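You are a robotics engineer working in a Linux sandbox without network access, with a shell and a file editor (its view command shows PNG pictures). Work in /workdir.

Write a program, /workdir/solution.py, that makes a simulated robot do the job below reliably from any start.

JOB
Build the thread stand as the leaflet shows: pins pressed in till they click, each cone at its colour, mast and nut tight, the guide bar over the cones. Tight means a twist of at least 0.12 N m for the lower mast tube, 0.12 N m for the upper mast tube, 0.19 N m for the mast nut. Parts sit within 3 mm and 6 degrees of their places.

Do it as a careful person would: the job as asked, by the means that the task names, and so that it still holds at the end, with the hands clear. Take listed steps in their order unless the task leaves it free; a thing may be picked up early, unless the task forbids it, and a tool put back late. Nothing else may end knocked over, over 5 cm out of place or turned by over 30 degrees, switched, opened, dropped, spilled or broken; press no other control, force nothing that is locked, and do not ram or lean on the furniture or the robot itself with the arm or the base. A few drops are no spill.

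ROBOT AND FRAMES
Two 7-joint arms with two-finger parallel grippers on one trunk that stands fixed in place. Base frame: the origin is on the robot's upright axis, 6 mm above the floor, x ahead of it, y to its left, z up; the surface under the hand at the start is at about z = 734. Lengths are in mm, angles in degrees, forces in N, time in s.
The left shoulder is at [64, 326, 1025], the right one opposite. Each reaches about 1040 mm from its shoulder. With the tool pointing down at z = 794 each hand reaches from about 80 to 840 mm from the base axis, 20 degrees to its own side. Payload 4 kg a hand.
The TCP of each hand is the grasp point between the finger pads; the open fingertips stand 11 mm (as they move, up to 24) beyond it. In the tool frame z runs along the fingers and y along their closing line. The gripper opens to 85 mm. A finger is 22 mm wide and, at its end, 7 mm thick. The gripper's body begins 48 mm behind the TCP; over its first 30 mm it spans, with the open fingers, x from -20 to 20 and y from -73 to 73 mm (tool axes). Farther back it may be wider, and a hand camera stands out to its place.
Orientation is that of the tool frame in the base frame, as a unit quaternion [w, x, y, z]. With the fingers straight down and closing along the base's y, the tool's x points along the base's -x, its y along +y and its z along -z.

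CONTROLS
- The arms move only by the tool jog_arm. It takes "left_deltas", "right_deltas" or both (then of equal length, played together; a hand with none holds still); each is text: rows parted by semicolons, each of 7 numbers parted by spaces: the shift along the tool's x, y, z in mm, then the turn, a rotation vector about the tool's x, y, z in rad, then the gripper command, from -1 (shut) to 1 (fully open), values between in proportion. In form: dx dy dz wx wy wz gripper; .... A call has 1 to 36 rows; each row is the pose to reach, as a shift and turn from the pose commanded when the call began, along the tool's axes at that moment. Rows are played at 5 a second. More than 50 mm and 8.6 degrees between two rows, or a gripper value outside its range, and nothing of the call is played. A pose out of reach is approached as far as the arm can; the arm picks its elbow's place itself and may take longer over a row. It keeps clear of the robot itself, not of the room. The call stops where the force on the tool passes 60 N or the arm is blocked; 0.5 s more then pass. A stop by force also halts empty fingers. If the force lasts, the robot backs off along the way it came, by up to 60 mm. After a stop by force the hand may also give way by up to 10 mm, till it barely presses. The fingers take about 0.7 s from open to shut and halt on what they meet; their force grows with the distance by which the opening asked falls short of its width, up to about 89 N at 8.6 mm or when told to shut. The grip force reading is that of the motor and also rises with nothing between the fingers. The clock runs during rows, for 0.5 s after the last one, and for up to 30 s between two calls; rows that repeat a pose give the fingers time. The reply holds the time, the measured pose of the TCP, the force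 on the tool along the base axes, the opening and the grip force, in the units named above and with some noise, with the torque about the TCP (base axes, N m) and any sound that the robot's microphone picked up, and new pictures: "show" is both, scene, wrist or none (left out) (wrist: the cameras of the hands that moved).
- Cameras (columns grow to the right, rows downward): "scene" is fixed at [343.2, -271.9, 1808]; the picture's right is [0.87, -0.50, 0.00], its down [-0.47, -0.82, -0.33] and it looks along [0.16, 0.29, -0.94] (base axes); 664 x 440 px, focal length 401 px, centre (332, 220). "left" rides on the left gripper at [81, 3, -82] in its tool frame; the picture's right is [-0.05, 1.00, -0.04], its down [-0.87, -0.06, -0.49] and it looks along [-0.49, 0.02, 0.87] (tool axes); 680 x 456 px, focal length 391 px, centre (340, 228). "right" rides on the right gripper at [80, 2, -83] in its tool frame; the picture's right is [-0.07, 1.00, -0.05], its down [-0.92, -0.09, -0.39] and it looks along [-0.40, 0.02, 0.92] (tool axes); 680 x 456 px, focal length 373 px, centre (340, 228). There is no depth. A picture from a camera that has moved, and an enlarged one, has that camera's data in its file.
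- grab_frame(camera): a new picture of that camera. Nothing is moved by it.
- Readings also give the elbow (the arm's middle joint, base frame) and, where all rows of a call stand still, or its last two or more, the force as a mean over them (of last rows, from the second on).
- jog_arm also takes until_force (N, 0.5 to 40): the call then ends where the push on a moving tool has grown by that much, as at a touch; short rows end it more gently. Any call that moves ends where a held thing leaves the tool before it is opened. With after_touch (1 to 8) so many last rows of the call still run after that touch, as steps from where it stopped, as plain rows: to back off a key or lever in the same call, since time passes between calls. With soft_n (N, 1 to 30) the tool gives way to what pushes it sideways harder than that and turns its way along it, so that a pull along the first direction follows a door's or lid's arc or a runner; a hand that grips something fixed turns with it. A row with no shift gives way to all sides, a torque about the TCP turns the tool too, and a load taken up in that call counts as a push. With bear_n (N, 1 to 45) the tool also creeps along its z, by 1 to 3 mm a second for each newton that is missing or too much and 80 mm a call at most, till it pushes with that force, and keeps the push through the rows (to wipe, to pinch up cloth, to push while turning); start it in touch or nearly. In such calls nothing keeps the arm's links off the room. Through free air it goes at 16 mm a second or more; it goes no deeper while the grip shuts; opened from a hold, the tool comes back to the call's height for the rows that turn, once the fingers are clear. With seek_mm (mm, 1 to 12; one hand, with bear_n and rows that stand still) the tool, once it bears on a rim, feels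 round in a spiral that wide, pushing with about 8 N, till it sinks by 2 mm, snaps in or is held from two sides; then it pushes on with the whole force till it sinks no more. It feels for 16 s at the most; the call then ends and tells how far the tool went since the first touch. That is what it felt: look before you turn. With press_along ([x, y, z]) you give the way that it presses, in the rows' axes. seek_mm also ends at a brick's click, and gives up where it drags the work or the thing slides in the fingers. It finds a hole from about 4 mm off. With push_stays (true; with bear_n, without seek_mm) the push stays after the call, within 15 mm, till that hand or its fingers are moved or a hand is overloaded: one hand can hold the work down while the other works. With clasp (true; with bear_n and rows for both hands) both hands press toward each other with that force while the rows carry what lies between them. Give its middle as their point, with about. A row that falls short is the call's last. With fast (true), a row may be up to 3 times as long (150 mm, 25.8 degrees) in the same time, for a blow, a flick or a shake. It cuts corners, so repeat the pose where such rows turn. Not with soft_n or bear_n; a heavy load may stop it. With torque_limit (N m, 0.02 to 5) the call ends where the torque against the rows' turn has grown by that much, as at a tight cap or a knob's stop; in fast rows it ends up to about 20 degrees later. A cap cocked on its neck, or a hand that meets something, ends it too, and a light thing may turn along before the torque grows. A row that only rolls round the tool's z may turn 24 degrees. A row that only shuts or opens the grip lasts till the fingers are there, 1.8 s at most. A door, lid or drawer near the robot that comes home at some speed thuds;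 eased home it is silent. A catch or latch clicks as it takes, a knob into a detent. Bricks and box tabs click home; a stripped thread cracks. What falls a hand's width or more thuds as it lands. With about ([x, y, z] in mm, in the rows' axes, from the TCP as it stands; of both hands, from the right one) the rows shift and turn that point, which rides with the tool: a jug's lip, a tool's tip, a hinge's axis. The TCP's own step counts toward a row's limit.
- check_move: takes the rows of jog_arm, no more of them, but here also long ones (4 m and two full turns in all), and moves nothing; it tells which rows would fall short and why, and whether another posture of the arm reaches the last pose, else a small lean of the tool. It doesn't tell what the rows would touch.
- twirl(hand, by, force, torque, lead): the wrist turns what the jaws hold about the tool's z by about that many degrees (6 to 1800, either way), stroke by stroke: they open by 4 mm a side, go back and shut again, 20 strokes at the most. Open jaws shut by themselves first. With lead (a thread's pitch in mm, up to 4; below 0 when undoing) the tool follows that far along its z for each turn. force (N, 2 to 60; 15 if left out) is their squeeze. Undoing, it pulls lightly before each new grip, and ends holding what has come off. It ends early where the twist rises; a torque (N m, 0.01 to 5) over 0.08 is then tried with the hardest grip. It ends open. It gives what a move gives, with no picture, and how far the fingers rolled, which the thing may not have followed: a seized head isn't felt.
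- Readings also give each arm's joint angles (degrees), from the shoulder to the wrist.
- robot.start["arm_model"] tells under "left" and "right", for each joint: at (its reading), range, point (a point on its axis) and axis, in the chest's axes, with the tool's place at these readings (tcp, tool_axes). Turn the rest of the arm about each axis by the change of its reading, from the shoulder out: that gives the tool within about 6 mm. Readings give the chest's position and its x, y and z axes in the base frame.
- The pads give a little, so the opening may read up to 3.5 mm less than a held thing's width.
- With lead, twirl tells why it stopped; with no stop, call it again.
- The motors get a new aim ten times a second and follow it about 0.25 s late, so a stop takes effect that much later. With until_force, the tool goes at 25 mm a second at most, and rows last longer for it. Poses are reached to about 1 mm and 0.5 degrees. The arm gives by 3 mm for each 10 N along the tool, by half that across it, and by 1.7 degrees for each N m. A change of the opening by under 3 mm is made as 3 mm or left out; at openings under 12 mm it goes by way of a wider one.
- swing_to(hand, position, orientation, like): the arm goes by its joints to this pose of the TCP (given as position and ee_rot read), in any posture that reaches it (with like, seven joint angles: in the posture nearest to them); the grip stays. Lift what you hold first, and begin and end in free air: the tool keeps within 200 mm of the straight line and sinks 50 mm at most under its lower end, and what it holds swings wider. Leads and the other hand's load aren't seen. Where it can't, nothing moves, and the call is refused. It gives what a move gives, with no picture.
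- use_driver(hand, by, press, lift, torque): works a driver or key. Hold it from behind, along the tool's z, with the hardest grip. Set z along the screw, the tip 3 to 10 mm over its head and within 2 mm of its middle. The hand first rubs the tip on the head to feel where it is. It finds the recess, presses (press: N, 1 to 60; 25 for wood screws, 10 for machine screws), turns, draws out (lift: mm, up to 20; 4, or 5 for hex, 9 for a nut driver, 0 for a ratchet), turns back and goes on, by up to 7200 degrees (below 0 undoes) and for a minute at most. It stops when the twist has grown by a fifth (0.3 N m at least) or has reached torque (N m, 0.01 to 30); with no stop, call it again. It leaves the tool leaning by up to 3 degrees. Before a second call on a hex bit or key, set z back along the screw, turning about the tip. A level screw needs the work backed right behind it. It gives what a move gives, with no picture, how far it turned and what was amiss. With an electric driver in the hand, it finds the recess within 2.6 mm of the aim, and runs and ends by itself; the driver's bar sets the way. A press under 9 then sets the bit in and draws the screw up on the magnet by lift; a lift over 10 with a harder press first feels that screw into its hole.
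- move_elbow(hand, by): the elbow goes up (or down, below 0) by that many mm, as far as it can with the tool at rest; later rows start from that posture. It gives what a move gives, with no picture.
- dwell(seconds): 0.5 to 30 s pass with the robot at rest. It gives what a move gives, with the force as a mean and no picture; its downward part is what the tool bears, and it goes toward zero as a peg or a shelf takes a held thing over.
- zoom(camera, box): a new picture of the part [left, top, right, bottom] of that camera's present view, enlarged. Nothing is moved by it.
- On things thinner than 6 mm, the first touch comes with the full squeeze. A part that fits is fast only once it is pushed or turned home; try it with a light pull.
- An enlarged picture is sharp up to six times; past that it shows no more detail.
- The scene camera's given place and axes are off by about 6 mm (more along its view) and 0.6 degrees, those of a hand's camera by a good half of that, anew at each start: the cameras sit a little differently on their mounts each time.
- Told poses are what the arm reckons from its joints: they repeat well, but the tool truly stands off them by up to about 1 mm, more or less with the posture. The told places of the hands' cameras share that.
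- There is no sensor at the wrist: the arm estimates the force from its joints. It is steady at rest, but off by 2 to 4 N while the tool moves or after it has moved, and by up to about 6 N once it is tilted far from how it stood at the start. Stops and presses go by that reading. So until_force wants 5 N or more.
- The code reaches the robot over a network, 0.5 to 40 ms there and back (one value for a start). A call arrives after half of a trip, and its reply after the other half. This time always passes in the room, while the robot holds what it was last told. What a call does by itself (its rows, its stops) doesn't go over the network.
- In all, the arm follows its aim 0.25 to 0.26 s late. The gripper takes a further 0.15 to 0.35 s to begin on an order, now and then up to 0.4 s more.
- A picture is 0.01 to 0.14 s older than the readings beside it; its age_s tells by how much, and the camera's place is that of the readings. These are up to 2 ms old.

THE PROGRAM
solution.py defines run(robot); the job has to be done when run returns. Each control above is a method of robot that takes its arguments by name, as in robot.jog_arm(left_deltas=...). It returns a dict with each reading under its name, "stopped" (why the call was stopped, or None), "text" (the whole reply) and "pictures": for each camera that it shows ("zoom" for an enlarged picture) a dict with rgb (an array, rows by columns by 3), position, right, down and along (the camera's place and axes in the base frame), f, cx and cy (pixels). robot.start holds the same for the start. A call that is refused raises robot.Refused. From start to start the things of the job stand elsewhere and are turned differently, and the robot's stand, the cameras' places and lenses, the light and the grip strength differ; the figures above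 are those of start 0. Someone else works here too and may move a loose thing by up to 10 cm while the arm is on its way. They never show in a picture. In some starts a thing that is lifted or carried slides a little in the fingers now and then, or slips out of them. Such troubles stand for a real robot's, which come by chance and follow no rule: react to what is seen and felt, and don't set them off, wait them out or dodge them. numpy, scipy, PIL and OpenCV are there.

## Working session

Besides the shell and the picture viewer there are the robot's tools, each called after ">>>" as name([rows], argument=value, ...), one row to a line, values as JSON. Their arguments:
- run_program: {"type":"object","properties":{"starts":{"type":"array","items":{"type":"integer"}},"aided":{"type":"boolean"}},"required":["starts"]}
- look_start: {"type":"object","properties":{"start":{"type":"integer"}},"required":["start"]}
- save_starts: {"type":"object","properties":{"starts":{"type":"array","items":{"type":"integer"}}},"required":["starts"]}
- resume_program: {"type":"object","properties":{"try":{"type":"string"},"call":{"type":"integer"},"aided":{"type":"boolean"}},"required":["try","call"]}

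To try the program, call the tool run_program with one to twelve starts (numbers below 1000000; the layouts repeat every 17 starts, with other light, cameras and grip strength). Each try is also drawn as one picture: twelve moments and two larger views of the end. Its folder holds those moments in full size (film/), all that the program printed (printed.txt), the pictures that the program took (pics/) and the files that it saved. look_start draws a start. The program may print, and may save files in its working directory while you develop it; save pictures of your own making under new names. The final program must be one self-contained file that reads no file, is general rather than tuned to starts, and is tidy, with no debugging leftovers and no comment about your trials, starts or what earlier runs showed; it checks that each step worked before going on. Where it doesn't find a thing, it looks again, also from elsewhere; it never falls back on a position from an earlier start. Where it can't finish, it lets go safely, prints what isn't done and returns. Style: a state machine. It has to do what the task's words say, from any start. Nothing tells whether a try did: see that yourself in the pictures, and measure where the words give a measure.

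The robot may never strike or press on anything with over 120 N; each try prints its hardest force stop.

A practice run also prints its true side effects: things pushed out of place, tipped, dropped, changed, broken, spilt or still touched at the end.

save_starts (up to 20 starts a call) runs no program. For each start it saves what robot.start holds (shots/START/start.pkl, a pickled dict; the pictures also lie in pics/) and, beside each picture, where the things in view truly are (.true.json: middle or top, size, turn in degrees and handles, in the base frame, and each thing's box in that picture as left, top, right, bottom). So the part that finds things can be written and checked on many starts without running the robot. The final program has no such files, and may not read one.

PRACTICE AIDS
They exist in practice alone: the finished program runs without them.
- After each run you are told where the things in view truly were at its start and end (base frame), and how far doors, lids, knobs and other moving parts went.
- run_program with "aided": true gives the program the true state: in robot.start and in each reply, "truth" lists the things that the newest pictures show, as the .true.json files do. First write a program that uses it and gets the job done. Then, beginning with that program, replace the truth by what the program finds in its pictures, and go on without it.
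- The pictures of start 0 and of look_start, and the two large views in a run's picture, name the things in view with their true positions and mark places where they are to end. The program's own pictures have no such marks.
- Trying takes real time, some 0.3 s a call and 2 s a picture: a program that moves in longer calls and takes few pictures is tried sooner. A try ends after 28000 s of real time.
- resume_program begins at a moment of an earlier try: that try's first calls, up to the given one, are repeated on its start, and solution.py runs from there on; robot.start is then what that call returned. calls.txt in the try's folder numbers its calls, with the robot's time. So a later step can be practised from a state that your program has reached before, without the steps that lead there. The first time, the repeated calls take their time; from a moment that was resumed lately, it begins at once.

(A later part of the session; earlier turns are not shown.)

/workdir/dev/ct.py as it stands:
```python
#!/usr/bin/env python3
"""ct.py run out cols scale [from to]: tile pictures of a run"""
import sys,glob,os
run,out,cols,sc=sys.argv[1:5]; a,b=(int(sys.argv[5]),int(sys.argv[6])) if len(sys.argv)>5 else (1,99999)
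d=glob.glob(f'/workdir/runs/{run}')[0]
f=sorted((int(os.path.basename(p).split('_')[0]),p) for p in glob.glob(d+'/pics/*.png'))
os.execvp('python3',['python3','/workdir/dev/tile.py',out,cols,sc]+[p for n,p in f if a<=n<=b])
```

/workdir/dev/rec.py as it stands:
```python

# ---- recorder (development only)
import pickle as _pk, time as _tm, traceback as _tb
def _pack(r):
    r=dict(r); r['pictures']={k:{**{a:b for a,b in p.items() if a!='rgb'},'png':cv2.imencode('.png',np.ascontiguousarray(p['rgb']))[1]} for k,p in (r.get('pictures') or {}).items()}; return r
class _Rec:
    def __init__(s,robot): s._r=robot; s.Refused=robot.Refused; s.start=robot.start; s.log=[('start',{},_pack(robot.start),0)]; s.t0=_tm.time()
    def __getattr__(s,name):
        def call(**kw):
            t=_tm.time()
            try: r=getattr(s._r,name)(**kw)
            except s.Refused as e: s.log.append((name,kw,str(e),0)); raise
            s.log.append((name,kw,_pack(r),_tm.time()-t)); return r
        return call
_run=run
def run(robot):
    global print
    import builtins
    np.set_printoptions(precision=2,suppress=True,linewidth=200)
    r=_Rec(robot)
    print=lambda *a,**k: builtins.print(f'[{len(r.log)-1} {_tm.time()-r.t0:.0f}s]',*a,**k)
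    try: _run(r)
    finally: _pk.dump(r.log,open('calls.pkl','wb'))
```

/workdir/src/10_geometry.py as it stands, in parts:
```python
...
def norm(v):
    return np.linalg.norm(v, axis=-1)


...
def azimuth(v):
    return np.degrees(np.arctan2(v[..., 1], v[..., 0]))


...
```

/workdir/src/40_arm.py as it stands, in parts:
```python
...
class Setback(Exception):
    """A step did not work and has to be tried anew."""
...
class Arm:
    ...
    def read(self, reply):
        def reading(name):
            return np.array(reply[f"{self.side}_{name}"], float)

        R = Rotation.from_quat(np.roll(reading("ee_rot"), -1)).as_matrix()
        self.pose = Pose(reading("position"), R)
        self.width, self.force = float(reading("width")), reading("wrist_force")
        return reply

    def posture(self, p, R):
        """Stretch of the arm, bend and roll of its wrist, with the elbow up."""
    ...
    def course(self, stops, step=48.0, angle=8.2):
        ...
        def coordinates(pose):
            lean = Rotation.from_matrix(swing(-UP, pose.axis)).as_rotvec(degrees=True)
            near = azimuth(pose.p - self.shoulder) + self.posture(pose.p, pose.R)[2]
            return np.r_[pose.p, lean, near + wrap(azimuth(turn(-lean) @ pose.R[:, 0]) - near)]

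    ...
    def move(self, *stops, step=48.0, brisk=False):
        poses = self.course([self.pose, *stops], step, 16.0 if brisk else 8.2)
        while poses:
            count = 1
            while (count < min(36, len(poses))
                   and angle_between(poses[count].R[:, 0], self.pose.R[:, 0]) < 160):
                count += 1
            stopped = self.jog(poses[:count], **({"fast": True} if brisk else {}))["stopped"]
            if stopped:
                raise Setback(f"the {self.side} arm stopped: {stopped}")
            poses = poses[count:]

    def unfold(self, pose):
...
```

```bash
cd /workdir; for d in runs/016*; do echo $d $(date -r $d/solution.py +%T) $(date -r $d/calls.pkl +%T); done; python3 - <<'EOF'
import pickle
for s in(25,26):
  L=pickle.load(open(f'/workdir/runs/016_start{s}/calls.pkl','rb'))
  for n,kw,r,t in L:
    print(n,[(k,len(v.split(';')),v.split(';')[0],v.split(';')[-1]) for k,v in kw.items() if 'deltas' in k],r if isinstance(r,str) else (r.get('left_position'),r.get('left_joint angles')))
EOF
```

```text
runs/016_start17 22:55:30 22:57:17
runs/016_start20 22:56:49 22:58:18
runs/016_start21 22:55:32 22:57:19
runs/016_start22 22:57:07 22:58:36
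runs/016_start23 22:56:36 22:58:07
runs/016_start24 22:55:33 22:57:10
runs/016_start25 22:55:31 22:55:41
runs/016_start26 22:56:47 22:56:57
start [] ([453.4, 299.9, 1067.5], [55.1, 20.0, 71.1, 90.8, -19.0, 82.8, -162.6])
jog_arm [('right_deltas', 11, '-0.43874 -2.53334 -3.73614 -0.00895 -0.01091 0.15227 1.00000', '-7.75108 -44.75575 -66.00507 -0.31796 0.12891 2.67184 1.00000')] ([453.5, 299.8, 1067.5], [55.1, 20.0, 71.1, 90.8, -19.0, 82.8, -162.6])
jog_arm [('right_deltas', 11, '0.61685 4.38060 -6.35505 0.00637 0.02461 0.24925 1.00000', '4.53323 42.98188 -71.22588 0.36768 0.00610 2.76580 1.00000')] ([453.4, 299.8, 1067.5], [55.1, 20.0, 71.1, 90.8, -19.0, 82.8, -162.6])
jog_arm [('right_deltas', 3, '-0.17979 -2.01399 -3.97548 0.00457 -0.00978 0.15533 1.00000', '-0.28310 -2.62370 -4.92582 0.00472 -0.01338 0.19339 1.00000')] ([453.4, 299.9, 1067.5], [55.1, 20.0, 71.1, 90.8, -19.0, 82.8, -162.6])
jog_arm [('left_deltas', 11, '-2.26240 -2.98544 -1.23911 0.00776 -0.00941 -0.15228 1.00000', '-39.96901 -52.74280 -21.89094 0.27459 0.11213 -2.67662 1.00000')] ([466.0, 283.5, 1073.3], [51.6, 58.4, 123.9, 91.3, -58.0, 117.3, -175.2])
jog_arm [('left_deltas', 3, '13.08101 -51.27112 -14.38404 0.09970 0.15961 -2.03515 1.00000', '16.20705 -63.63494 -17.59760 0.08132 0.25043 -2.53716 1.00000')] row 1 steps farther than a row can; nothing moved
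start [] ([444.4, 311.7, 1066.0], [59.6, 23.9, 83.3, 92.8, -23.9, 84.8, -154.4])
jog_arm [('right_deltas', 11, '-0.40088 -1.60107 -2.59694 -0.00822 -0.00997 0.15228 1.00000', '-7.08218 -28.28565 -45.87933 -0.29111 0.11883 2.67493 1.00000')] ([444.5, 311.7, 1066.0], [59.5, 24.0, 83.3, 92.7, -23.9, 84.8, -154.4])
jog_arm [('right_deltas', 11, '0.42546 1.89189 -4.00639 0.00451 0.02091 0.24676 1.00000', '4.89154 27.09232 -48.44808 0.33399 0.00560 2.76709 1.00000')] ([444.6, 311.6, 1066.0], [59.5, 23.9, 83.3, 92.7, -23.9, 84.8, -154.4])
jog_arm [('right_deltas', 3, '0.14648 -2.41435 -4.00559 0.00375 -0.01230 0.15542 1.00000', '0.06353 -2.82103 -4.65328 0.00383 -0.01559 0.19349 1.00000')] ([444.4, 311.7, 1066.0], [59.6, 23.9, 83.3, 92.7, -23.9, 84.8, -154.4])
jog_arm [('left_deltas', 11, '-3.12884 -2.38285 -1.33658 0.00802 -0.00993 -0.15237 1.00000', '-55.27620 -42.09698 -23.61297 0.28855 0.11482 -2.67688 1.00000')] ([463.6, 297.0, 1073.4], [49.9, 58.0, 123.9, 91.9, -57.5, 117.3, -175.4])
jog_arm [('left_deltas', 4, '1.69827 -53.14251 -14.21642 0.10571 0.16521 -1.98745 1.00000', '2.33502 -73.27296 -19.28702 0.06175 0.31499 -2.73848 1.00000')] row 1 steps farther than a row can; nothing moved
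```

```bash
cd /workdir && python3 - <<'EOF'
import re
s=open('src/40_arm.py').read()
s=s.replace('''            near = azimuth(pose.p - self.shoulder) + self.posture(pose.p, pose.R)[2]
''','''            roll = self.posture(pose.p, pose.R)[2]
            if np.allclose(pose.R, self.pose.R, atol=0.05) and norm(pose.p - self.pose.p) < 250:
                roll = -self.sign * self.joints[6]
            near = azimuth(pose.p - self.shoulder) + roll
''').replace('''        return reply

    def posture''','''        self.joints = reading("joint angles")
        return reply

    def posture''').replace('''            poses = poses[count:]
''','''            if norm(self.pose.p - poses[count - 1].p) > 15:
                raise Setback(f"the {self.side} arm fell short")
            poses = poses[count:]
''')
open('src/40_arm.py','w').write(s)
EOF
cat src/10_geometry.py src/40_arm.py dev/s1.py dev/rec.py > solution.py
```

```text
(no output)
```

>>> run_program(starts=[25,26,27,28,29,30,31,32,33,35,19], aided=true)

```text
start 25: the program ran to its end; ended at 74 s after 59 calls; force stops 0; side effects: none; picture: runs/017_start25/film.png
truly, at the start (base frame, mm): thread stand base middle [546.0, 23.0, 748.0], turned 97.0 degrees; cone holder middle [478.0, 490.0, 750.0], turned 51.0 degrees; red thread cone middle [612.0, -426.0, 786.0], turned -10.0 degrees; cone holder middle [434.0, 354.0, 758.0], turned 128.0 degrees; yellow thread cone middle [468.0, -375.0, 786.0], turned 122.0 degrees; cone holder middle [539.0, 205.0, 758.0], turned 126.0 degrees; green thread cone middle [643.0, -325.0, 786.0], turned -112.0 degrees; cone holder middle [657.0, 179.0, 750.0], turned 94.0 degrees; blue thread cone middle [474.0, -432.0, 786.0], turned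 -111.0 degrees; thread guide bar middle [591.0, 354.0, 750.0], turned 113.0 degrees; spool pin middle [505.0, 378.0, 783.0], turned -111.0 degrees; spool pin middle [514.0, 340.0, 783.0], turned 13.0 degrees; spool pin middle [523.0, 302.0, 783.0], turned 13.0 degrees; spool pin middle [532.0, 263.0, 783.0], turned -180.0 degrees; lower mast tube middle [603.0, -206.0, 797.0], turned -177.0 degrees; upper mast tube middle [537.0, -207.0, 805.0], turned 15.0 degrees
truly, at the end (base frame, mm): thread stand base middle [546.0, 23.0, 748.0], turned 97.0 degrees; cone holder middle [478.0, 490.0, 750.0], turned 51.0 degrees; red thread cone middle [612.0, -426.0, 786.0], turned -10.0 degrees; cone holder middle [434.0, 354.0, 758.0], turned 128.0 degrees; cone holder middle [539.0, 205.0, 758.0], turned 126.0 degrees; green thread cone middle [643.0, -325.0, 786.0], turned -112.0 degrees; cone holder middle [657.0, 179.0, 750.0], turned 94.0 degrees; thread guide bar middle [591.0, 354.0, 750.0], turned 113.0 degrees; spool pin middle [505.0, 378.0, 783.0], turned -111.0 degrees; spool pin middle [514.0, 340.0, 783.0], turned 13.0 degrees; spool pin middle [523.0, 302.0, 783.0], turned 13.0 degrees; spool pin middle [532.0, 263.0, 783.0], turned -180.0 degrees; lower mast tube middle [603.0, -206.0, 797.0], turned -177.0 degrees; upper mast tube middle [537.0, -207.0, 805.0], turned 15.0 degrees; mast nut middle [452.0, -202.0, 750.0], turned -25.0 degrees; thread stand leaflet middle [828.0, -31.0, 867.0], turned -102.0 degrees

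start 26: the program ran to its end; ended at 76 s after 59 calls; force stops 0; side effects: none; picture: runs/017_start26/film.png
truly, at the start (base frame, mm): thread stand base middle [602.0, 93.0, 752.0], turned 122.0 degrees; cone holder middle [399.0, 523.0, 763.0], turned -58.0 degrees; red thread cone middle [681.0, -196.0, 789.0], turned -27.0 degrees; cone holder middle [389.0, 417.0, 763.0], turned 118.0 degrees; yellow thread cone middle [481.0, -256.0, 789.0], turned -94.0 degrees; cone holder middle [378.0, 328.0, 763.0], turned 153.0 degrees; green thread cone middle [712.0, -371.0, 781.0], turned -104.0 degrees; cone holder middle [413.0, 279.0, 763.0], turned -11.0 degrees; blue thread cone middle [619.0, -390.0, 781.0], turned 67.0 degrees; thread guide bar middle [518.0, 434.0, 755.0], turned 74.0 degrees; spool pin middle [410.0, 467.0, 785.0], turned -107.0 degrees; spool pin middle [445.0, 432.0, 787.0], turned 141.0 degrees; spool pin middle [455.0, 395.0, 787.0], turned 49.0 degrees; spool pin middle [466.0, 358.0, 787.0], turned 17.0 degrees; lower mast tube middle [624.0, -112.0, 800.0], turned -42.0 degrees; upper mast tube middle [546.0, -124.0, 808.0], turned 105.0 degrees
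truly, at the end (base frame, mm): thread stand base middle [602.0, 93.0, 752.0], turned 122.0 degrees; cone holder middle [399.0, 523.0, 763.0], turned -58.0 degrees; red thread cone middle [681.0, -196.0, 789.0], turned -27.0 degrees; cone holder middle [389.0, 417.0, 763.0], turned 118.0 degrees; yellow thread cone middle [481.0, -256.0, 789.0], turned -94.0 degrees; cone holder middle [378.0, 328.0, 763.0], turned 153.0 degrees; green thread cone middle [712.0, -371.0, 781.0], turned -104.0 degrees; cone holder middle [413.0, 279.0, 763.0], turned -11.0 degrees; blue thread cone middle [619.0, -390.0, 781.0], turned 67.0 degrees; thread guide bar middle [518.0, 434.0, 755.0], turned 74.0 degrees; spool pin middle [410.0, 467.0, 785.0], turned -107.0 degrees; spool pin middle [445.0, 432.0, 787.0], turned 141.0 degrees; spool pin middle [455.0, 395.0, 787.0], turned 49.0 degrees; spool pin middle [466.0, 358.0, 787.0], turned 17.0 degrees; lower mast tube middle [624.0, -112.0, 800.0], turned -42.0 degrees; upper mast tube middle [546.0, -124.0, 808.0], turned 105.0 degrees

start 27: the program ran to its end; ended at 79 s after 59 calls; force stops 0; side effects: none; picture: runs/017_start27/film.png
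truly, at the start (base frame, mm): thread stand base middle [717.0, 16.0, 751.0], turned 84.0 degrees; cone holder middle [550.0, 472.0, 762.0], turned -120.0 degrees; red thread cone middle [708.0, -316.0, 788.0], turned -50.0 degrees; cone holder middle [582.0, 393.0, 762.0], turned -64.0 degrees; yellow thread cone middle [487.0, -297.0, 779.0], turned 41.0 degrees; cone holder middle [588.0, 314.0, 762.0], turned -155.0 degrees; green thread cone middle [653.0, -466.0, 779.0], turned 1.0 degrees; cone holder middle [556.0, 238.0, 753.0], turned -162.0 degrees; blue thread cone middle [631.0, -359.0, 788.0], turned -74.0 degrees; thread guide bar middle [756.0, 342.0, 753.0], turned 83.0 degrees; spool pin middle [662.0, 423.0, 785.0], turned 61.0 degrees; spool pin middle [668.0, 386.0, 785.0], turned -147.0 degrees; spool pin middle [673.0, 350.0, 785.0], turned 9.0 degrees; spool pin middle [689.0, 287.0, 783.0], turned -109.0 degrees; lower mast tube middle [668.0, -227.0, 798.0], turned -76.0 degrees; upper mast tube middle [730.0, -228.0, 806.0], turned -118.0 degrees
truly, at the end (base frame, mm): thread stand base middle [717.0, 16.0, 751.0], turned 84.0 degrees; cone holder middle [550.0, 472.0, 762.0], turned -120.0 degrees; red thread cone middle [708.0, -316.0, 788.0], turned -50.0 degrees; cone holder middle [582.0, 393.0, 762.0], turned -64.0 degrees; yellow thread cone middle [487.0, -297.0, 779.0], turned 41.0 degrees; cone holder middle [588.0, 314.0, 762.0], turned -155.0 degrees; green thread cone middle [653.0, -466.0, 779.0], turned 1.0 degrees; cone holder middle [556.0, 238.0, 753.0], turned -162.0 degrees; blue thread cone middle [631.0, -359.0, 788.0], turned -74.0 degrees; thread guide bar middle [756.0, 342.0, 753.0], turned 83.0 degrees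; spool pin middle [689.0, 287.0, 783.0], turned -109.0 degrees; upper mast tube middle [730.0, -228.0, 806.0], turned -118.0 degrees; mast nut middle [549.0, -218.0, 754.0], turned 15.0 degrees; thread stand leaflet middle [965.0, -56.0, 871.0], turned -106.0 degrees; thread cone board middle [653.0, -286.0, 747.0], turned -96.0 degrees; spool pin board middle [684.0, 370.0, 748.0], turned -81.0 degrees

start 28: the program ran to its end; ended at 78 s after 60 calls; force stops 0; side effects: none; picture: runs/017_start28/film.png
truly, at the start (base frame, mm): thread stand base middle [714.0, 53.0, 745.0], turned -10.0 degrees; cone holder middle [580.0, 492.0, 756.0], turned 65.0 degrees; red thread cone middle [611.0, -244.0, 781.0], turned -53.0 degrees; cone holder middle [547.0, 372.0, 756.0], turned -146.0 degrees; yellow thread cone middle [806.0, -228.0, 781.0], turned -88.0 degrees; cone holder middle [721.0, 274.0, 753.0], turned -75.0 degrees; green thread cone middle [755.0, -403.0, 773.0], turned -122.0 degrees; cone holder middle [499.0, 292.0, 756.0], turned 121.0 degrees; blue thread cone middle [660.0, -293.0, 781.0], turned 92.0 degrees; thread guide bar middle [661.0, 406.0, 747.0], turned 75.0 degrees; spool pin middle [595.0, 450.0, 779.0], turned 147.0 degrees; spool pin middle [591.0, 413.0, 779.0], turned -6.0 degrees; spool pin middle [587.0, 377.0, 779.0], turned -107.0 degrees; spool pin middle [584.0, 340.0, 779.0], turned -171.0 degrees; lower mast tube middle [688.0, -145.0, 792.0], turned -158.0 degrees; upper mast tube middle [781.0, -118.0, 799.0], turned 129.0 degrees
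truly, at the end (base frame, mm): thread stand base middle [714.0, 53.0, 745.0], turned -10.0 degrees; cone holder middle [580.0, 492.0, 756.0], turned 65.0 degrees; red thread cone middle [611.0, -244.0, 781.0], turned -53.0 degrees; cone holder middle [547.0, 372.0, 756.0], turned -146.0 degrees; yellow thread cone middle [806.0, -228.0, 781.0], turned -88.0 degrees; cone holder middle [721.0, 274.0, 753.0], turned -75.0 degrees; green thread cone middle [755.0, -403.0, 773.0], turned -122.0 degrees; cone holder middle [499.0, 292.0, 756.0], turned 121.0 degrees; blue thread cone middle [660.0, -293.0, 781.0], turned 92.0 degrees; thread guide bar middle [661.0, 406.0, 747.0], turned 75.0 degrees; spool pin middle [595.0, 450.0, 779.0], turned 147.0 degrees; spool pin middle [591.0, 413.0, 779.0], turned -6.0 degrees; spool pin middle [587.0, 377.0, 779.0], turned -107.0 degrees; spool pin middle [584.0, 340.0, 779.0], turned -171.0 degrees; lower mast tube middle [688.0, -145.0, 792.0], turned -158.0 degrees; upper mast tube middle [781.0, -118.0, 799.0], turned 129.0 degrees

start 29: the program ran to its end; ended at 74 s after 59 calls; force stops 0; side effects: none; picture: runs/017_start29/film.png
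truly, at the start (base frame, mm): thread stand base middle [583.0, 157.0, 755.0], turned 175.0 degrees; cone holder middle [547.0, 576.0, 766.0], turned -138.0 degrees; red thread cone middle [683.0, -151.0, 793.0], turned -138.0 degrees; cone holder middle [481.0, 543.0, 766.0], turned -180.0 degrees; yellow thread cone middle [485.0, -151.0, 793.0], turned -41.0 degrees; cone holder middle [427.0, 316.0, 757.0], turned 124.0 degrees; green thread cone middle [656.0, -306.0, 784.0], turned -24.0 degrees; cone holder middle [526.0, 383.0, 766.0], turned 64.0 degrees; blue thread cone middle [511.0, -362.0, 763.0], turned -157.0 degrees; thread guide bar middle [648.0, 479.0, 757.0], turned 95.0 degrees; spool pin middle [540.0, 539.0, 790.0], turned 6.0 degrees; spool pin middle [545.0, 501.0, 790.0], turned 6.0 degrees; spool pin middle [549.0, 463.0, 790.0], turned -8.0 degrees; spool pin middle [531.0, 424.0, 788.0], turned 148.0 degrees; lower mast tube middle [672.0, -53.0, 803.0], turned -59.0 degrees; upper mast tube middle [574.0, -57.0, 811.0], turned -42.0 degrees
truly, at the end (base frame, mm): thread stand base middle [583.0, 157.0, 755.0], turned 175.0 degrees; cone holder middle [547.0, 576.0, 766.0], turned -138.0 degrees; red thread cone middle [683.0, -151.0, 793.0], turned -138.0 degrees; cone holder middle [481.0, 543.0, 766.0], turned -180.0 degrees; yellow thread cone middle [485.0, -151.0, 793.0], turned -41.0 degrees; cone holder middle [427.0, 316.0, 757.0], turned 124.0 degrees; green thread cone middle [656.0, -306.0, 784.0], turned -24.0 degrees; cone holder middle [526.0, 383.0, 766.0], turned 64.0 degrees; blue thread cone middle [511.0, -362.0, 763.0], turned -157.0 degrees; thread guide bar middle [648.0, 479.0, 757.0], turned 95.0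 degrees; spool pin middle [540.0, 539.0, 790.0], turned 6.0 degrees; spool pin middle [545.0, 501.0, 790.0], turned 6.0 degrees; spool pin middle [549.0, 463.0, 790.0], turned -8.0 degrees; spool pin middle [531.0, 424.0, 788.0], turned 148.0 degrees; lower mast tube middle [672.0, -53.0, 803.0], turned -59.0 degrees; upper mast tube middle [574.0, -57.0, 811.0], turned -42.0 degrees

start 30: the program ran to its end; ended at 73 s after 59 calls; force stops 0; side effects: none; picture: runs/017_start30/film.png
truly, at the start (base frame, mm): thread stand base middle [596.0, 44.0, 756.0], turned 26.0 degrees; cone holder middle [353.0, 549.0, 762.0], turned -5.0 degrees; red thread cone middle [751.0, -166.0, 793.0], turned 67.0 degrees; cone holder middle [397.0, 429.0, 766.0], turned -171.0 degrees; yellow thread cone middle [512.0, -256.0, 784.0], turned 35.0 degrees; cone holder middle [441.0, 365.0, 766.0], turned 57.0 degrees; green thread cone middle [686.0, -251.0, 793.0], turned -169.0 degrees; cone holder middle [421.0, 303.0, 766.0], turned -158.0 degrees; blue thread cone middle [619.0, -411.0, 764.0], turned -154.0 degrees; thread guide bar middle [573.0, 459.0, 758.0], turned -41.0 degrees; spool pin middle [441.0, 515.0, 788.0], turned 24.0 degrees; spool pin middle [465.0, 453.0, 790.0], turned 20.0 degrees; spool pin middle [478.0, 417.0, 790.0], turned -169.0 degrees; spool pin middle [492.0, 382.0, 790.0], turned -52.0 degrees; lower mast tube middle [641.0, -111.0, 803.0], turned 51.0 degrees; upper mast tube middle [713.0, -97.0, 811.0], turned 75.0 degrees
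truly, at the end (base frame, mm): thread stand base middle [596.0, 44.0, 756.0], turned 26.0 degrees; cone holder middle [353.0, 549.0, 762.0], turned -5.0 degrees; red thread cone middle [751.0, -166.0, 793.0], turned 67.0 degrees; cone holder middle [397.0, 429.0, 766.0], turned -171.0 degrees; yellow thread cone middle [512.0, -256.0, 784.0], turned 35.0 degrees; cone holder middle [441.0, 365.0, 766.0], turned 57.0 degrees; green thread cone middle [686.0, -251.0, 793.0], turned -169.0 degrees; cone holder middle [421.0, 303.0, 766.0], turned -158.0 degrees; blue thread cone middle [619.0, -411.0, 764.0], turned -154.0 degrees; thread guide bar middle [573.0, 459.0, 758.0], turned -41.0 degrees; spool pin middle [441.0, 515.0, 788.0], turned 24.0 degrees; spool pin middle [465.0, 453.0, 790.0], turned 20.0 degrees; spool pin middle [478.0, 417.0, 790.0], turned -169.0 degrees; spool pin middle [492.0, 382.0, 790.0], turned -52.0 degrees; lower mast tube middle [641.0, -111.0, 803.0], turned 51.0 degrees; upper mast tube middle [713.0, -97.0, 811.0], turned 75.0 degrees

start 31: the program ran to its end; ended at 80 s after 60 calls; force stops 0; side effects: none; picture: runs/017_start31/film.png
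truly, at the start (base frame, mm): thread stand base middle [639.0, -21.0, 762.0], turned 0.0 degrees; cone holder middle [757.0, 428.0, 773.0], turned 166.0 degrees; red thread cone middle [618.0, -390.0, 800.0], turned -67.0 degrees; cone holder middle [625.0, 384.0, 773.0], turned 88.0 degrees; yellow thread cone middle [498.0, -333.0, 800.0], turned -52.0 degrees; cone holder middle [644.0, 300.0, 773.0], turned 149.0 degrees; green thread cone middle [589.0, -504.0, 792.0], turned -138.0 degrees; cone holder middle [653.0, 225.0, 773.0], turned -111.0 degrees; blue thread cone middle [461.0, -418.0, 800.0], turned -23.0 degrees; thread guide bar middle [780.0, 324.0, 764.0], turned 88.0 degrees; spool pin middle [731.0, 374.0, 796.0], turned -76.0 degrees; spool pin middle [704.0, 350.0, 798.0], turned 80.0 degrees; spool pin middle [699.0, 311.0, 798.0], turned 124.0 degrees; spool pin middle [694.0, 272.0, 798.0], turned -7.0 degrees; lower mast tube middle [658.0, -246.0, 811.0], turned 1.0 degrees; upper mast tube middle [591.0, -203.0, 820.0], turned -84.0 degrees
truly, at the end (base frame, mm): thread stand base middle [639.0, -21.0, 762.0], turned 0.0 degrees; red thread cone middle [618.0, -390.0, 800.0], turned -67.0 degrees; yellow thread cone middle [498.0, -333.0, 800.0], turned -52.0 degrees; cone holder middle [644.0, 300.0, 773.0], turned 149.0 degrees; green thread cone middle [589.0, -504.0, 792.0], turned -138.0 degrees; cone holder middle [653.0, 225.0, 773.0], turned -111.0 degrees; blue thread cone middle [461.0, -418.0, 800.0], turned -23.0 degrees; thread guide bar middle [780.0, 324.0, 764.0], turned 88.0 degrees; spool pin middle [704.0, 350.0, 798.0], turned 80.0 degrees; spool pin middle [699.0, 311.0, 798.0], turned 124.0 degrees;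 lower mast tube middle [658.0, -246.0, 811.0], turned 1.0 degrees; upper mast tube middle [591.0, -203.0, 820.0], turned -84.0 degrees; mast nut middle [509.0, -252.0, 765.0], turned 98.0 degrees; thread cone board middle [582.0, -317.0, 757.0], turned -93.0 degrees; thread stand leaflet middle [960.0, 45.0, 881.0], turned -98.0 degrees; spool pin board middle [716.0, 328.0, 759.0], turned -97.0 degrees

start 32: the program ran to its end; ended at 77 s after 60 calls; force stops 0; side effects: none; picture: runs/017_start32/film.png
truly, at the start (base frame, mm): thread stand base middle [603.0, 19.0, 754.0], turned 60.0 degrees; cone holder middle [483.0, 441.0, 765.0], turned 150.0 degrees; red thread cone middle [451.0, -374.0, 793.0], turned -27.0 degrees; cone holder middle [480.0, 375.0, 765.0], turned -12.0 degrees; yellow thread cone middle [440.0, -257.0, 793.0], turned -94.0 degrees; cone holder middle [514.0, 250.0, 765.0], turned -154.0 degrees; green thread cone middle [595.0, -481.0, 784.0], turned -33.0 degrees; cone holder middle [451.0, 313.0, 765.0], turned -82.0 degrees; blue thread cone middle [586.0, -359.0, 793.0], turned 59.0 degrees; thread guide bar middle [616.0, 306.0, 756.0], turned 80.0 degrees; spool pin middle [559.0, 402.0, 790.0], turned -9.0 degrees; spool pin middle [573.0, 356.0, 788.0], turned -23.0 degrees; spool pin middle [547.0, 323.0, 790.0], turned 80.0 degrees; spool pin middle [541.0, 284.0, 790.0], turned -9.0 degrees; lower mast tube middle [522.0, -220.0, 804.0], turned 52.0 degrees; upper mast tube middle [611.0, -191.0, 812.0], turned 137.0 degrees
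truly, at the end (base frame, mm): thread stand base middle [603.0, 19.0, 754.0], turned 60.0 degrees; cone holder middle [483.0, 441.0, 765.0], turned 150.0 degrees; red thread cone middle [451.0, -374.0, 793.0], turned -27.0 degrees; cone holder middle [480.0, 375.0, 765.0], turned -12.0 degrees; yellow thread cone middle [440.0, -257.0, 793.0], turned -94.0 degrees; cone holder middle [514.0, 250.0, 765.0], turned -154.0 degrees; green thread cone middle [595.0, -481.0, 784.0], turned -33.0 degrees; cone holder middle [451.0, 313.0, 765.0], turned -82.0 degrees; blue thread cone middle [586.0, -359.0, 793.0], turned 59.0 degrees; thread guide bar middle [616.0, 306.0, 756.0], turned 80.0 degrees; spool pin middle [559.0, 402.0, 790.0], turned -9.0 degrees; spool pin middle [573.0, 356.0, 788.0], turned -23.0 degrees; spool pin middle [547.0, 323.0, 790.0], turned 80.0 degrees; spool pin middle [541.0, 284.0, 790.0], turned -9.0 degrees; lower mast tube middle [522.0, -220.0, 804.0], turned 52.0 degrees; upper mast tube middle [611.0, -191.0, 812.0], turned 137.0 degrees

start 33: the program crashed; ended at 34 s after 27 calls; force stops 0; side effects: none; picture: runs/017_start33/film.png
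truly, at the start (base frame, mm): thread stand base middle [523.0, -157.0, 745.0], turned 11.0 degrees; cone holder middle [592.0, 291.0, 755.0], turned 133.0 degrees; red thread cone middle [487.0, -430.0, 781.0], turned 99.0 degrees; cone holder middle [482.0, 95.0, 755.0], turned 10.0 degrees; cone holder middle [556.0, 175.0, 755.0], turned -18.0 degrees; green thread cone middle [520.0, -637.0, 773.0], turned -71.0 degrees; cone holder middle [523.0, 78.0, 755.0], turned 36.0 degrees; blue thread cone middle [423.0, -521.0, 781.0], turned 8.0 degrees; thread guide bar middle [686.0, 142.0, 748.0], turned -93.0 degrees; spool pin middle [595.0, 232.0, 777.0], turned 74.0 degrees; spool pin middle [609.0, 193.0, 779.0], turned -149.0 degrees; spool pin middle [600.0, 156.0, 779.0], turned -14.0 degrees; spool pin middle [565.0, 117.0, 777.0], turned -112.0 degrees; lower mast tube middle [588.0, -383.0, 792.0], turned 50.0 degrees; upper mast tube middle [481.0, -353.0, 800.0], turned -133.0 degrees; mast nut middle [413.0, -336.0, 747.0], turned 60.0 degrees
truly, at the end (base frame, mm): thread stand base middle [523.0, -157.0, 745.0], turned 11.0 degrees; cone holder middle [592.0, 291.0, 755.0], turned 133.0 degrees; red thread cone middle [487.0, -430.0, 781.0], turned 99.0 degrees; cone holder middle [482.0, 95.0, 755.0], turned 10.0 degrees; yellow thread cone middle [315.0, -449.0, 773.0], turned -89.0 degrees; cone holder middle [556.0, 175.0, 755.0], turned -18.0 degrees; green thread cone middle [520.0, -637.0, 773.0], turned -71.0 degrees; cone holder middle [523.0, 78.0, 755.0], turned 36.0 degrees; blue thread cone middle [423.0, -521.0, 781.0], turned 8.0 degrees; thread guide bar middle [686.0, 142.0, 748.0], turned -93.0 degrees; spool pin middle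 [595.0, 232.0, 777.0], turned 74.0 degrees; spool pin middle [609.0, 193.0, 779.0], turned -149.0 degrees; spool pin middle [600.0, 156.0, 779.0], turned -14.0 degrees; spool pin middle [565.0, 117.0, 777.0], turned -112.0 degrees; lower mast tube middle [588.0, -383.0, 792.0], turned 50.0 degrees; upper mast tube middle [481.0, -353.0, 800.0], turned -133.0 degrees
Traceback (most recent call last):
  File "solution.py", line 266, in run
    try: _run(r)
         ~~~~^^^
  File "solution.py", line 243, in run
    if c: a.move(c[0],brisk=True); a.snap()
          ~~~~~~^^^^^^^^^^^^^^^^^
  File "solution.py", line 189, in move
    raise Setback(f"the {self.side} arm fell short")
<run_path>.Setback: the left arm fell short

start 35: the program ran to its end; ended at 82 s after 61 calls; force stops 0; side effects: none; picture: runs/017_start35/film.png
truly, at the start (base frame, mm): thread stand base middle [598.0, -134.0, 744.0], turned 152.0 degrees; cone holder middle [551.0, 313.0, 746.0], turned 12.0 degrees; red thread cone middle [463.0, -417.0, 781.0], turned -178.0 degrees; cone holder middle [615.0, 228.0, 755.0], turned -105.0 degrees; yellow thread cone middle [561.0, -463.0, 781.0], turned -56.0 degrees; cone holder middle [564.0, 200.0, 755.0], turned -29.0 degrees; green thread cone middle [515.0, -523.0, 781.0], turned 177.0 degrees; cone holder middle [504.0, 124.0, 753.0], turned -39.0 degrees; blue thread cone middle [559.0, -626.0, 773.0], turned -60.0 degrees; thread guide bar middle [716.0, 109.0, 747.0], turned -134.0 degrees; spool pin middle [695.0, 221.0, 779.0], turned 158.0 degrees; spool pin middle [676.0, 189.0, 779.0], turned -31.0 degrees; spool pin middle [657.0, 157.0, 779.0], turned -31.0 degrees; spool pin middle [638.0, 124.0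, 779.0], turned -31.0 degrees; lower mast tube middle [587.0, -379.0, 791.0], turned -49.0 degrees; upper mast tube middle [521.0, -325.0, 799.0], turned -139.0 degrees
truly, at the end (base frame, mm): thread stand base middle [598.0, -134.0, 744.0], turned 152.0 degrees; cone holder middle [551.0, 313.0, 746.0], turned 12.0 degrees; red thread cone middle [463.0, -417.0, 781.0], turned -178.0 degrees; cone holder middle [615.0, 228.0, 755.0], turned -105.0 degrees; yellow thread cone middle [561.0, -463.0, 781.0], turned -56.0 degrees; cone holder middle [564.0, 200.0, 755.0], turned -29.0 degrees; green thread cone middle [515.0, -523.0, 781.0], turned 177.0 degrees; cone holder middle [504.0, 124.0, 753.0], turned -39.0 degrees; blue thread cone middle [559.0, -626.0, 773.0], turned -60.0 degrees; thread guide bar middle [716.0, 109.0, 747.0], turned -134.0 degrees; spool pin middle [695.0, 221.0, 779.0], turned 158.0 degrees; spool pin middle [676.0, 189.0, 779.0], turned -31.0 degrees; spool pin middle [657.0, 157.0, 779.0], turned -31.0 degrees; spool pin middle [638.0, 124.0, 779.0], turned -31.0 degrees; lower mast tube middle [587.0, -379.0, 791.0], turned -49.0 degrees; upper mast tube middle [521.0, -325.0, 799.0], turned -139.0 degrees

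start 19: the program ran to its end; ended at 71 s after 57 calls; force stops 0; side effects: none; picture: runs/017_start19/film.png
truly, at the start (base frame, mm): thread stand base middle [634.0, -195.0, 752.0], turned 69.0 degrees; cone holder middle [623.0, 221.0, 763.0], turned -108.0 degrees; red thread cone middle [450.0, -564.0, 790.0], turned 93.0 degrees; cone holder middle [625.0, 139.0, 763.0], turned 70.0 degrees; yellow thread cone middle [469.0, -484.0, 790.0], turned -5.0 degrees; cone holder middle [639.0, 63.0, 763.0], turned 103.0 degrees; green thread cone middle [605.0, -724.0, 760.0], turned 164.0 degrees; cone holder middle [626.0, 2.0, 763.0], turned -77.0 degrees; blue thread cone middle [678.0, -495.0, 790.0], turned 57.0 degrees; thread guide bar middle [782.0, 113.0, 755.0], turned -101.0 degrees; spool pin middle [691.0, 179.0, 788.0], turned 3.0 degrees; spool pin middle [693.0, 140.0, 788.0], turned 166.0 degrees; spool pin middle [696.0, 101.0, 788.0], turned 7.0 degrees; spool pin middle [691.0, 35.0, 786.0], turned -147.0 degrees; lower mast tube middle [631.0, -432.0, 801.0], turned -13.0 degrees; upper mast tube middle [572.0, -406.0, 809.0], turned 145.0 degrees
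truly, at the end (base frame, mm): thread stand base middle [634.0, -195.0, 752.0], turned 69.0 degrees; cone holder middle [623.0, 221.0, 763.0], turned -108.0 degrees; red thread cone middle [450.0, -564.0, 790.0], turned 93.0 degrees; cone holder middle [625.0, 139.0, 763.0], turned 70.0 degrees; yellow thread cone middle [469.0, -484.0, 790.0], turned -5.0 degrees; cone holder middle [639.0, 63.0, 763.0], turned 103.0 degrees; green thread cone middle [605.0, -724.0, 760.0], turned 164.0 degrees; cone holder middle [626.0, 2.0, 763.0], turned -77.0 degrees; blue thread cone middle [678.0, -495.0, 790.0], turned 57.0 degrees; thread guide bar middle [782.0, 113.0, 755.0], turned -101.0 degrees; spool pin middle [691.0, 179.0, 788.0], turned 3.0 degrees; spool pin middle [693.0, 140.0, 788.0], turned 166.0 degrees; spool pin middle [696.0, 101.0, 788.0], turned 7.0 degrees; spool pin middle [691.0, 35.0, 786.0], turned -147.0 degrees; lower mast tube middle [631.0, -432.0, 801.0], turned -13.0 degrees; upper mast tube middle [572.0, -406.0, 809.0], turned 145.0 degrees
```

```bash
cd /workdir; python3 - <<'EOF'
import pickle,glob
L=pickle.load(open(f'/workdir/runs/017_start33/calls.pkl','rb'))
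for n,kw,r,t in L[-4:]:
    if n=='jog_arm': print(r['time_s'],r.get('left_position'),r.get('left_joint angles'),r.get('right_position'),[l for l in r['text'].split('\n') if not l.startswith(('left_','right_','time_s','chest'))])
seen=set()
for f in sorted(glob.glob('/workdir/runs/01[67]*/calls.pkl')):
    L=pickle.load(open(f,'rb')); T={}
    for n,kw,r,t in L:
        if not isinstance(r,str):
            for x in r.get('truth') or []: T[x['name']]=x
    for k,x in T.items():
        if k not in seen and ('board' in k or 'leaf' in k or 'shirt' in k or 'rack' in k): seen.add(k); print({a:b for a,b in x.items() if 'box' not in a})
    n=T.get('mast nut'); l=T.get('thread stand leaflet')
    print(f[-12:-10],n and (n['tilt'],n['size'][2]),l and (l['centre'],l['foot_top_z']),end=' | ')
EOF
```

```text
32.9 [512.7, 13.2, 997.5] [10.8, 45.4, -54.1, 63.8, 34.6, 86.4, 100.3] [555.6, -202.9, 1124.3] ["left joints allow a turn about the tool's z of: [90.0, -310.0]"]
34.5 [509.9, -109.0, 948.7] [28.4, 55.8, -47.8, 47.9, 37.4, 87.8, 85.6] [555.6, -203.1, 1124.2] ['left hand out of reach, approached as far as the arm can: row 4 (row 4: the arm would meet the other arm; short by 17.0 mm and 1.0 degrees)', "left joints allow a turn about the tool's z of: [100.0, -280.0]"]
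17 None None | 20 None None | 21 None None | 22 None None | 23 (0, 15.0) None | 24 (0, 14.0) None | 25 None None | 26 None None | 19 None None | 25 None None | 26 None None | {'name': 'thread cone board', 'centre': [653.0, -286.0, 747.0], 'size': [261.0, 243.0, 17.0], 'yaw': -96.0, 'tilt': 0, 'foot_top_z': [738.0, 755.0]}
{'name': 'spool pin board', 'centre': [684.0, 370.0, 748.0], 'size': [261.0, 243.0, 21.0], 'yaw': -81.0, 'tilt': 0, 'foot_top_z': [738.0, 759.0]}
{'name': 'thread stand leaflet', 'centre': [965.0, -56.0, 871.0], 'size': [420.0, 193.0, 265.0], 'yaw': -106.0, 'tilt': 0, 'foot_top_z': [738.0, 1004.0]}
{'name': 'small yellow t-shirt', 'centre': [875.0, -443.0, 749.0], 'corners': [[978.0, -345.0, 740.0], [786.0, -339.0, 758.0], [783.0, -535.0, 757.0], [960.0, -547.0, 754.0]], 'top_z': 772.0, 'own_corners': [[852.0, -333.0, 752.0], [928.0, -337.0, 746.0], [943.0, -415.0, 747.0], [812.0, -411.0, 749.0]], 'lies_open': 0.27, 'neck': [875.0, -332.0, 748.0]}
27 (0, 14.0) ([965.0, -56.0, 871.0], [738.0, 1004.0]) | 28 None None | 29 (0, 14.0) None | 30 (0, 14.0) None | 31 (0, 15.0) None | 32 None None | 33 (0, 14.0) None | 35 (0, 14.0) None | 
```

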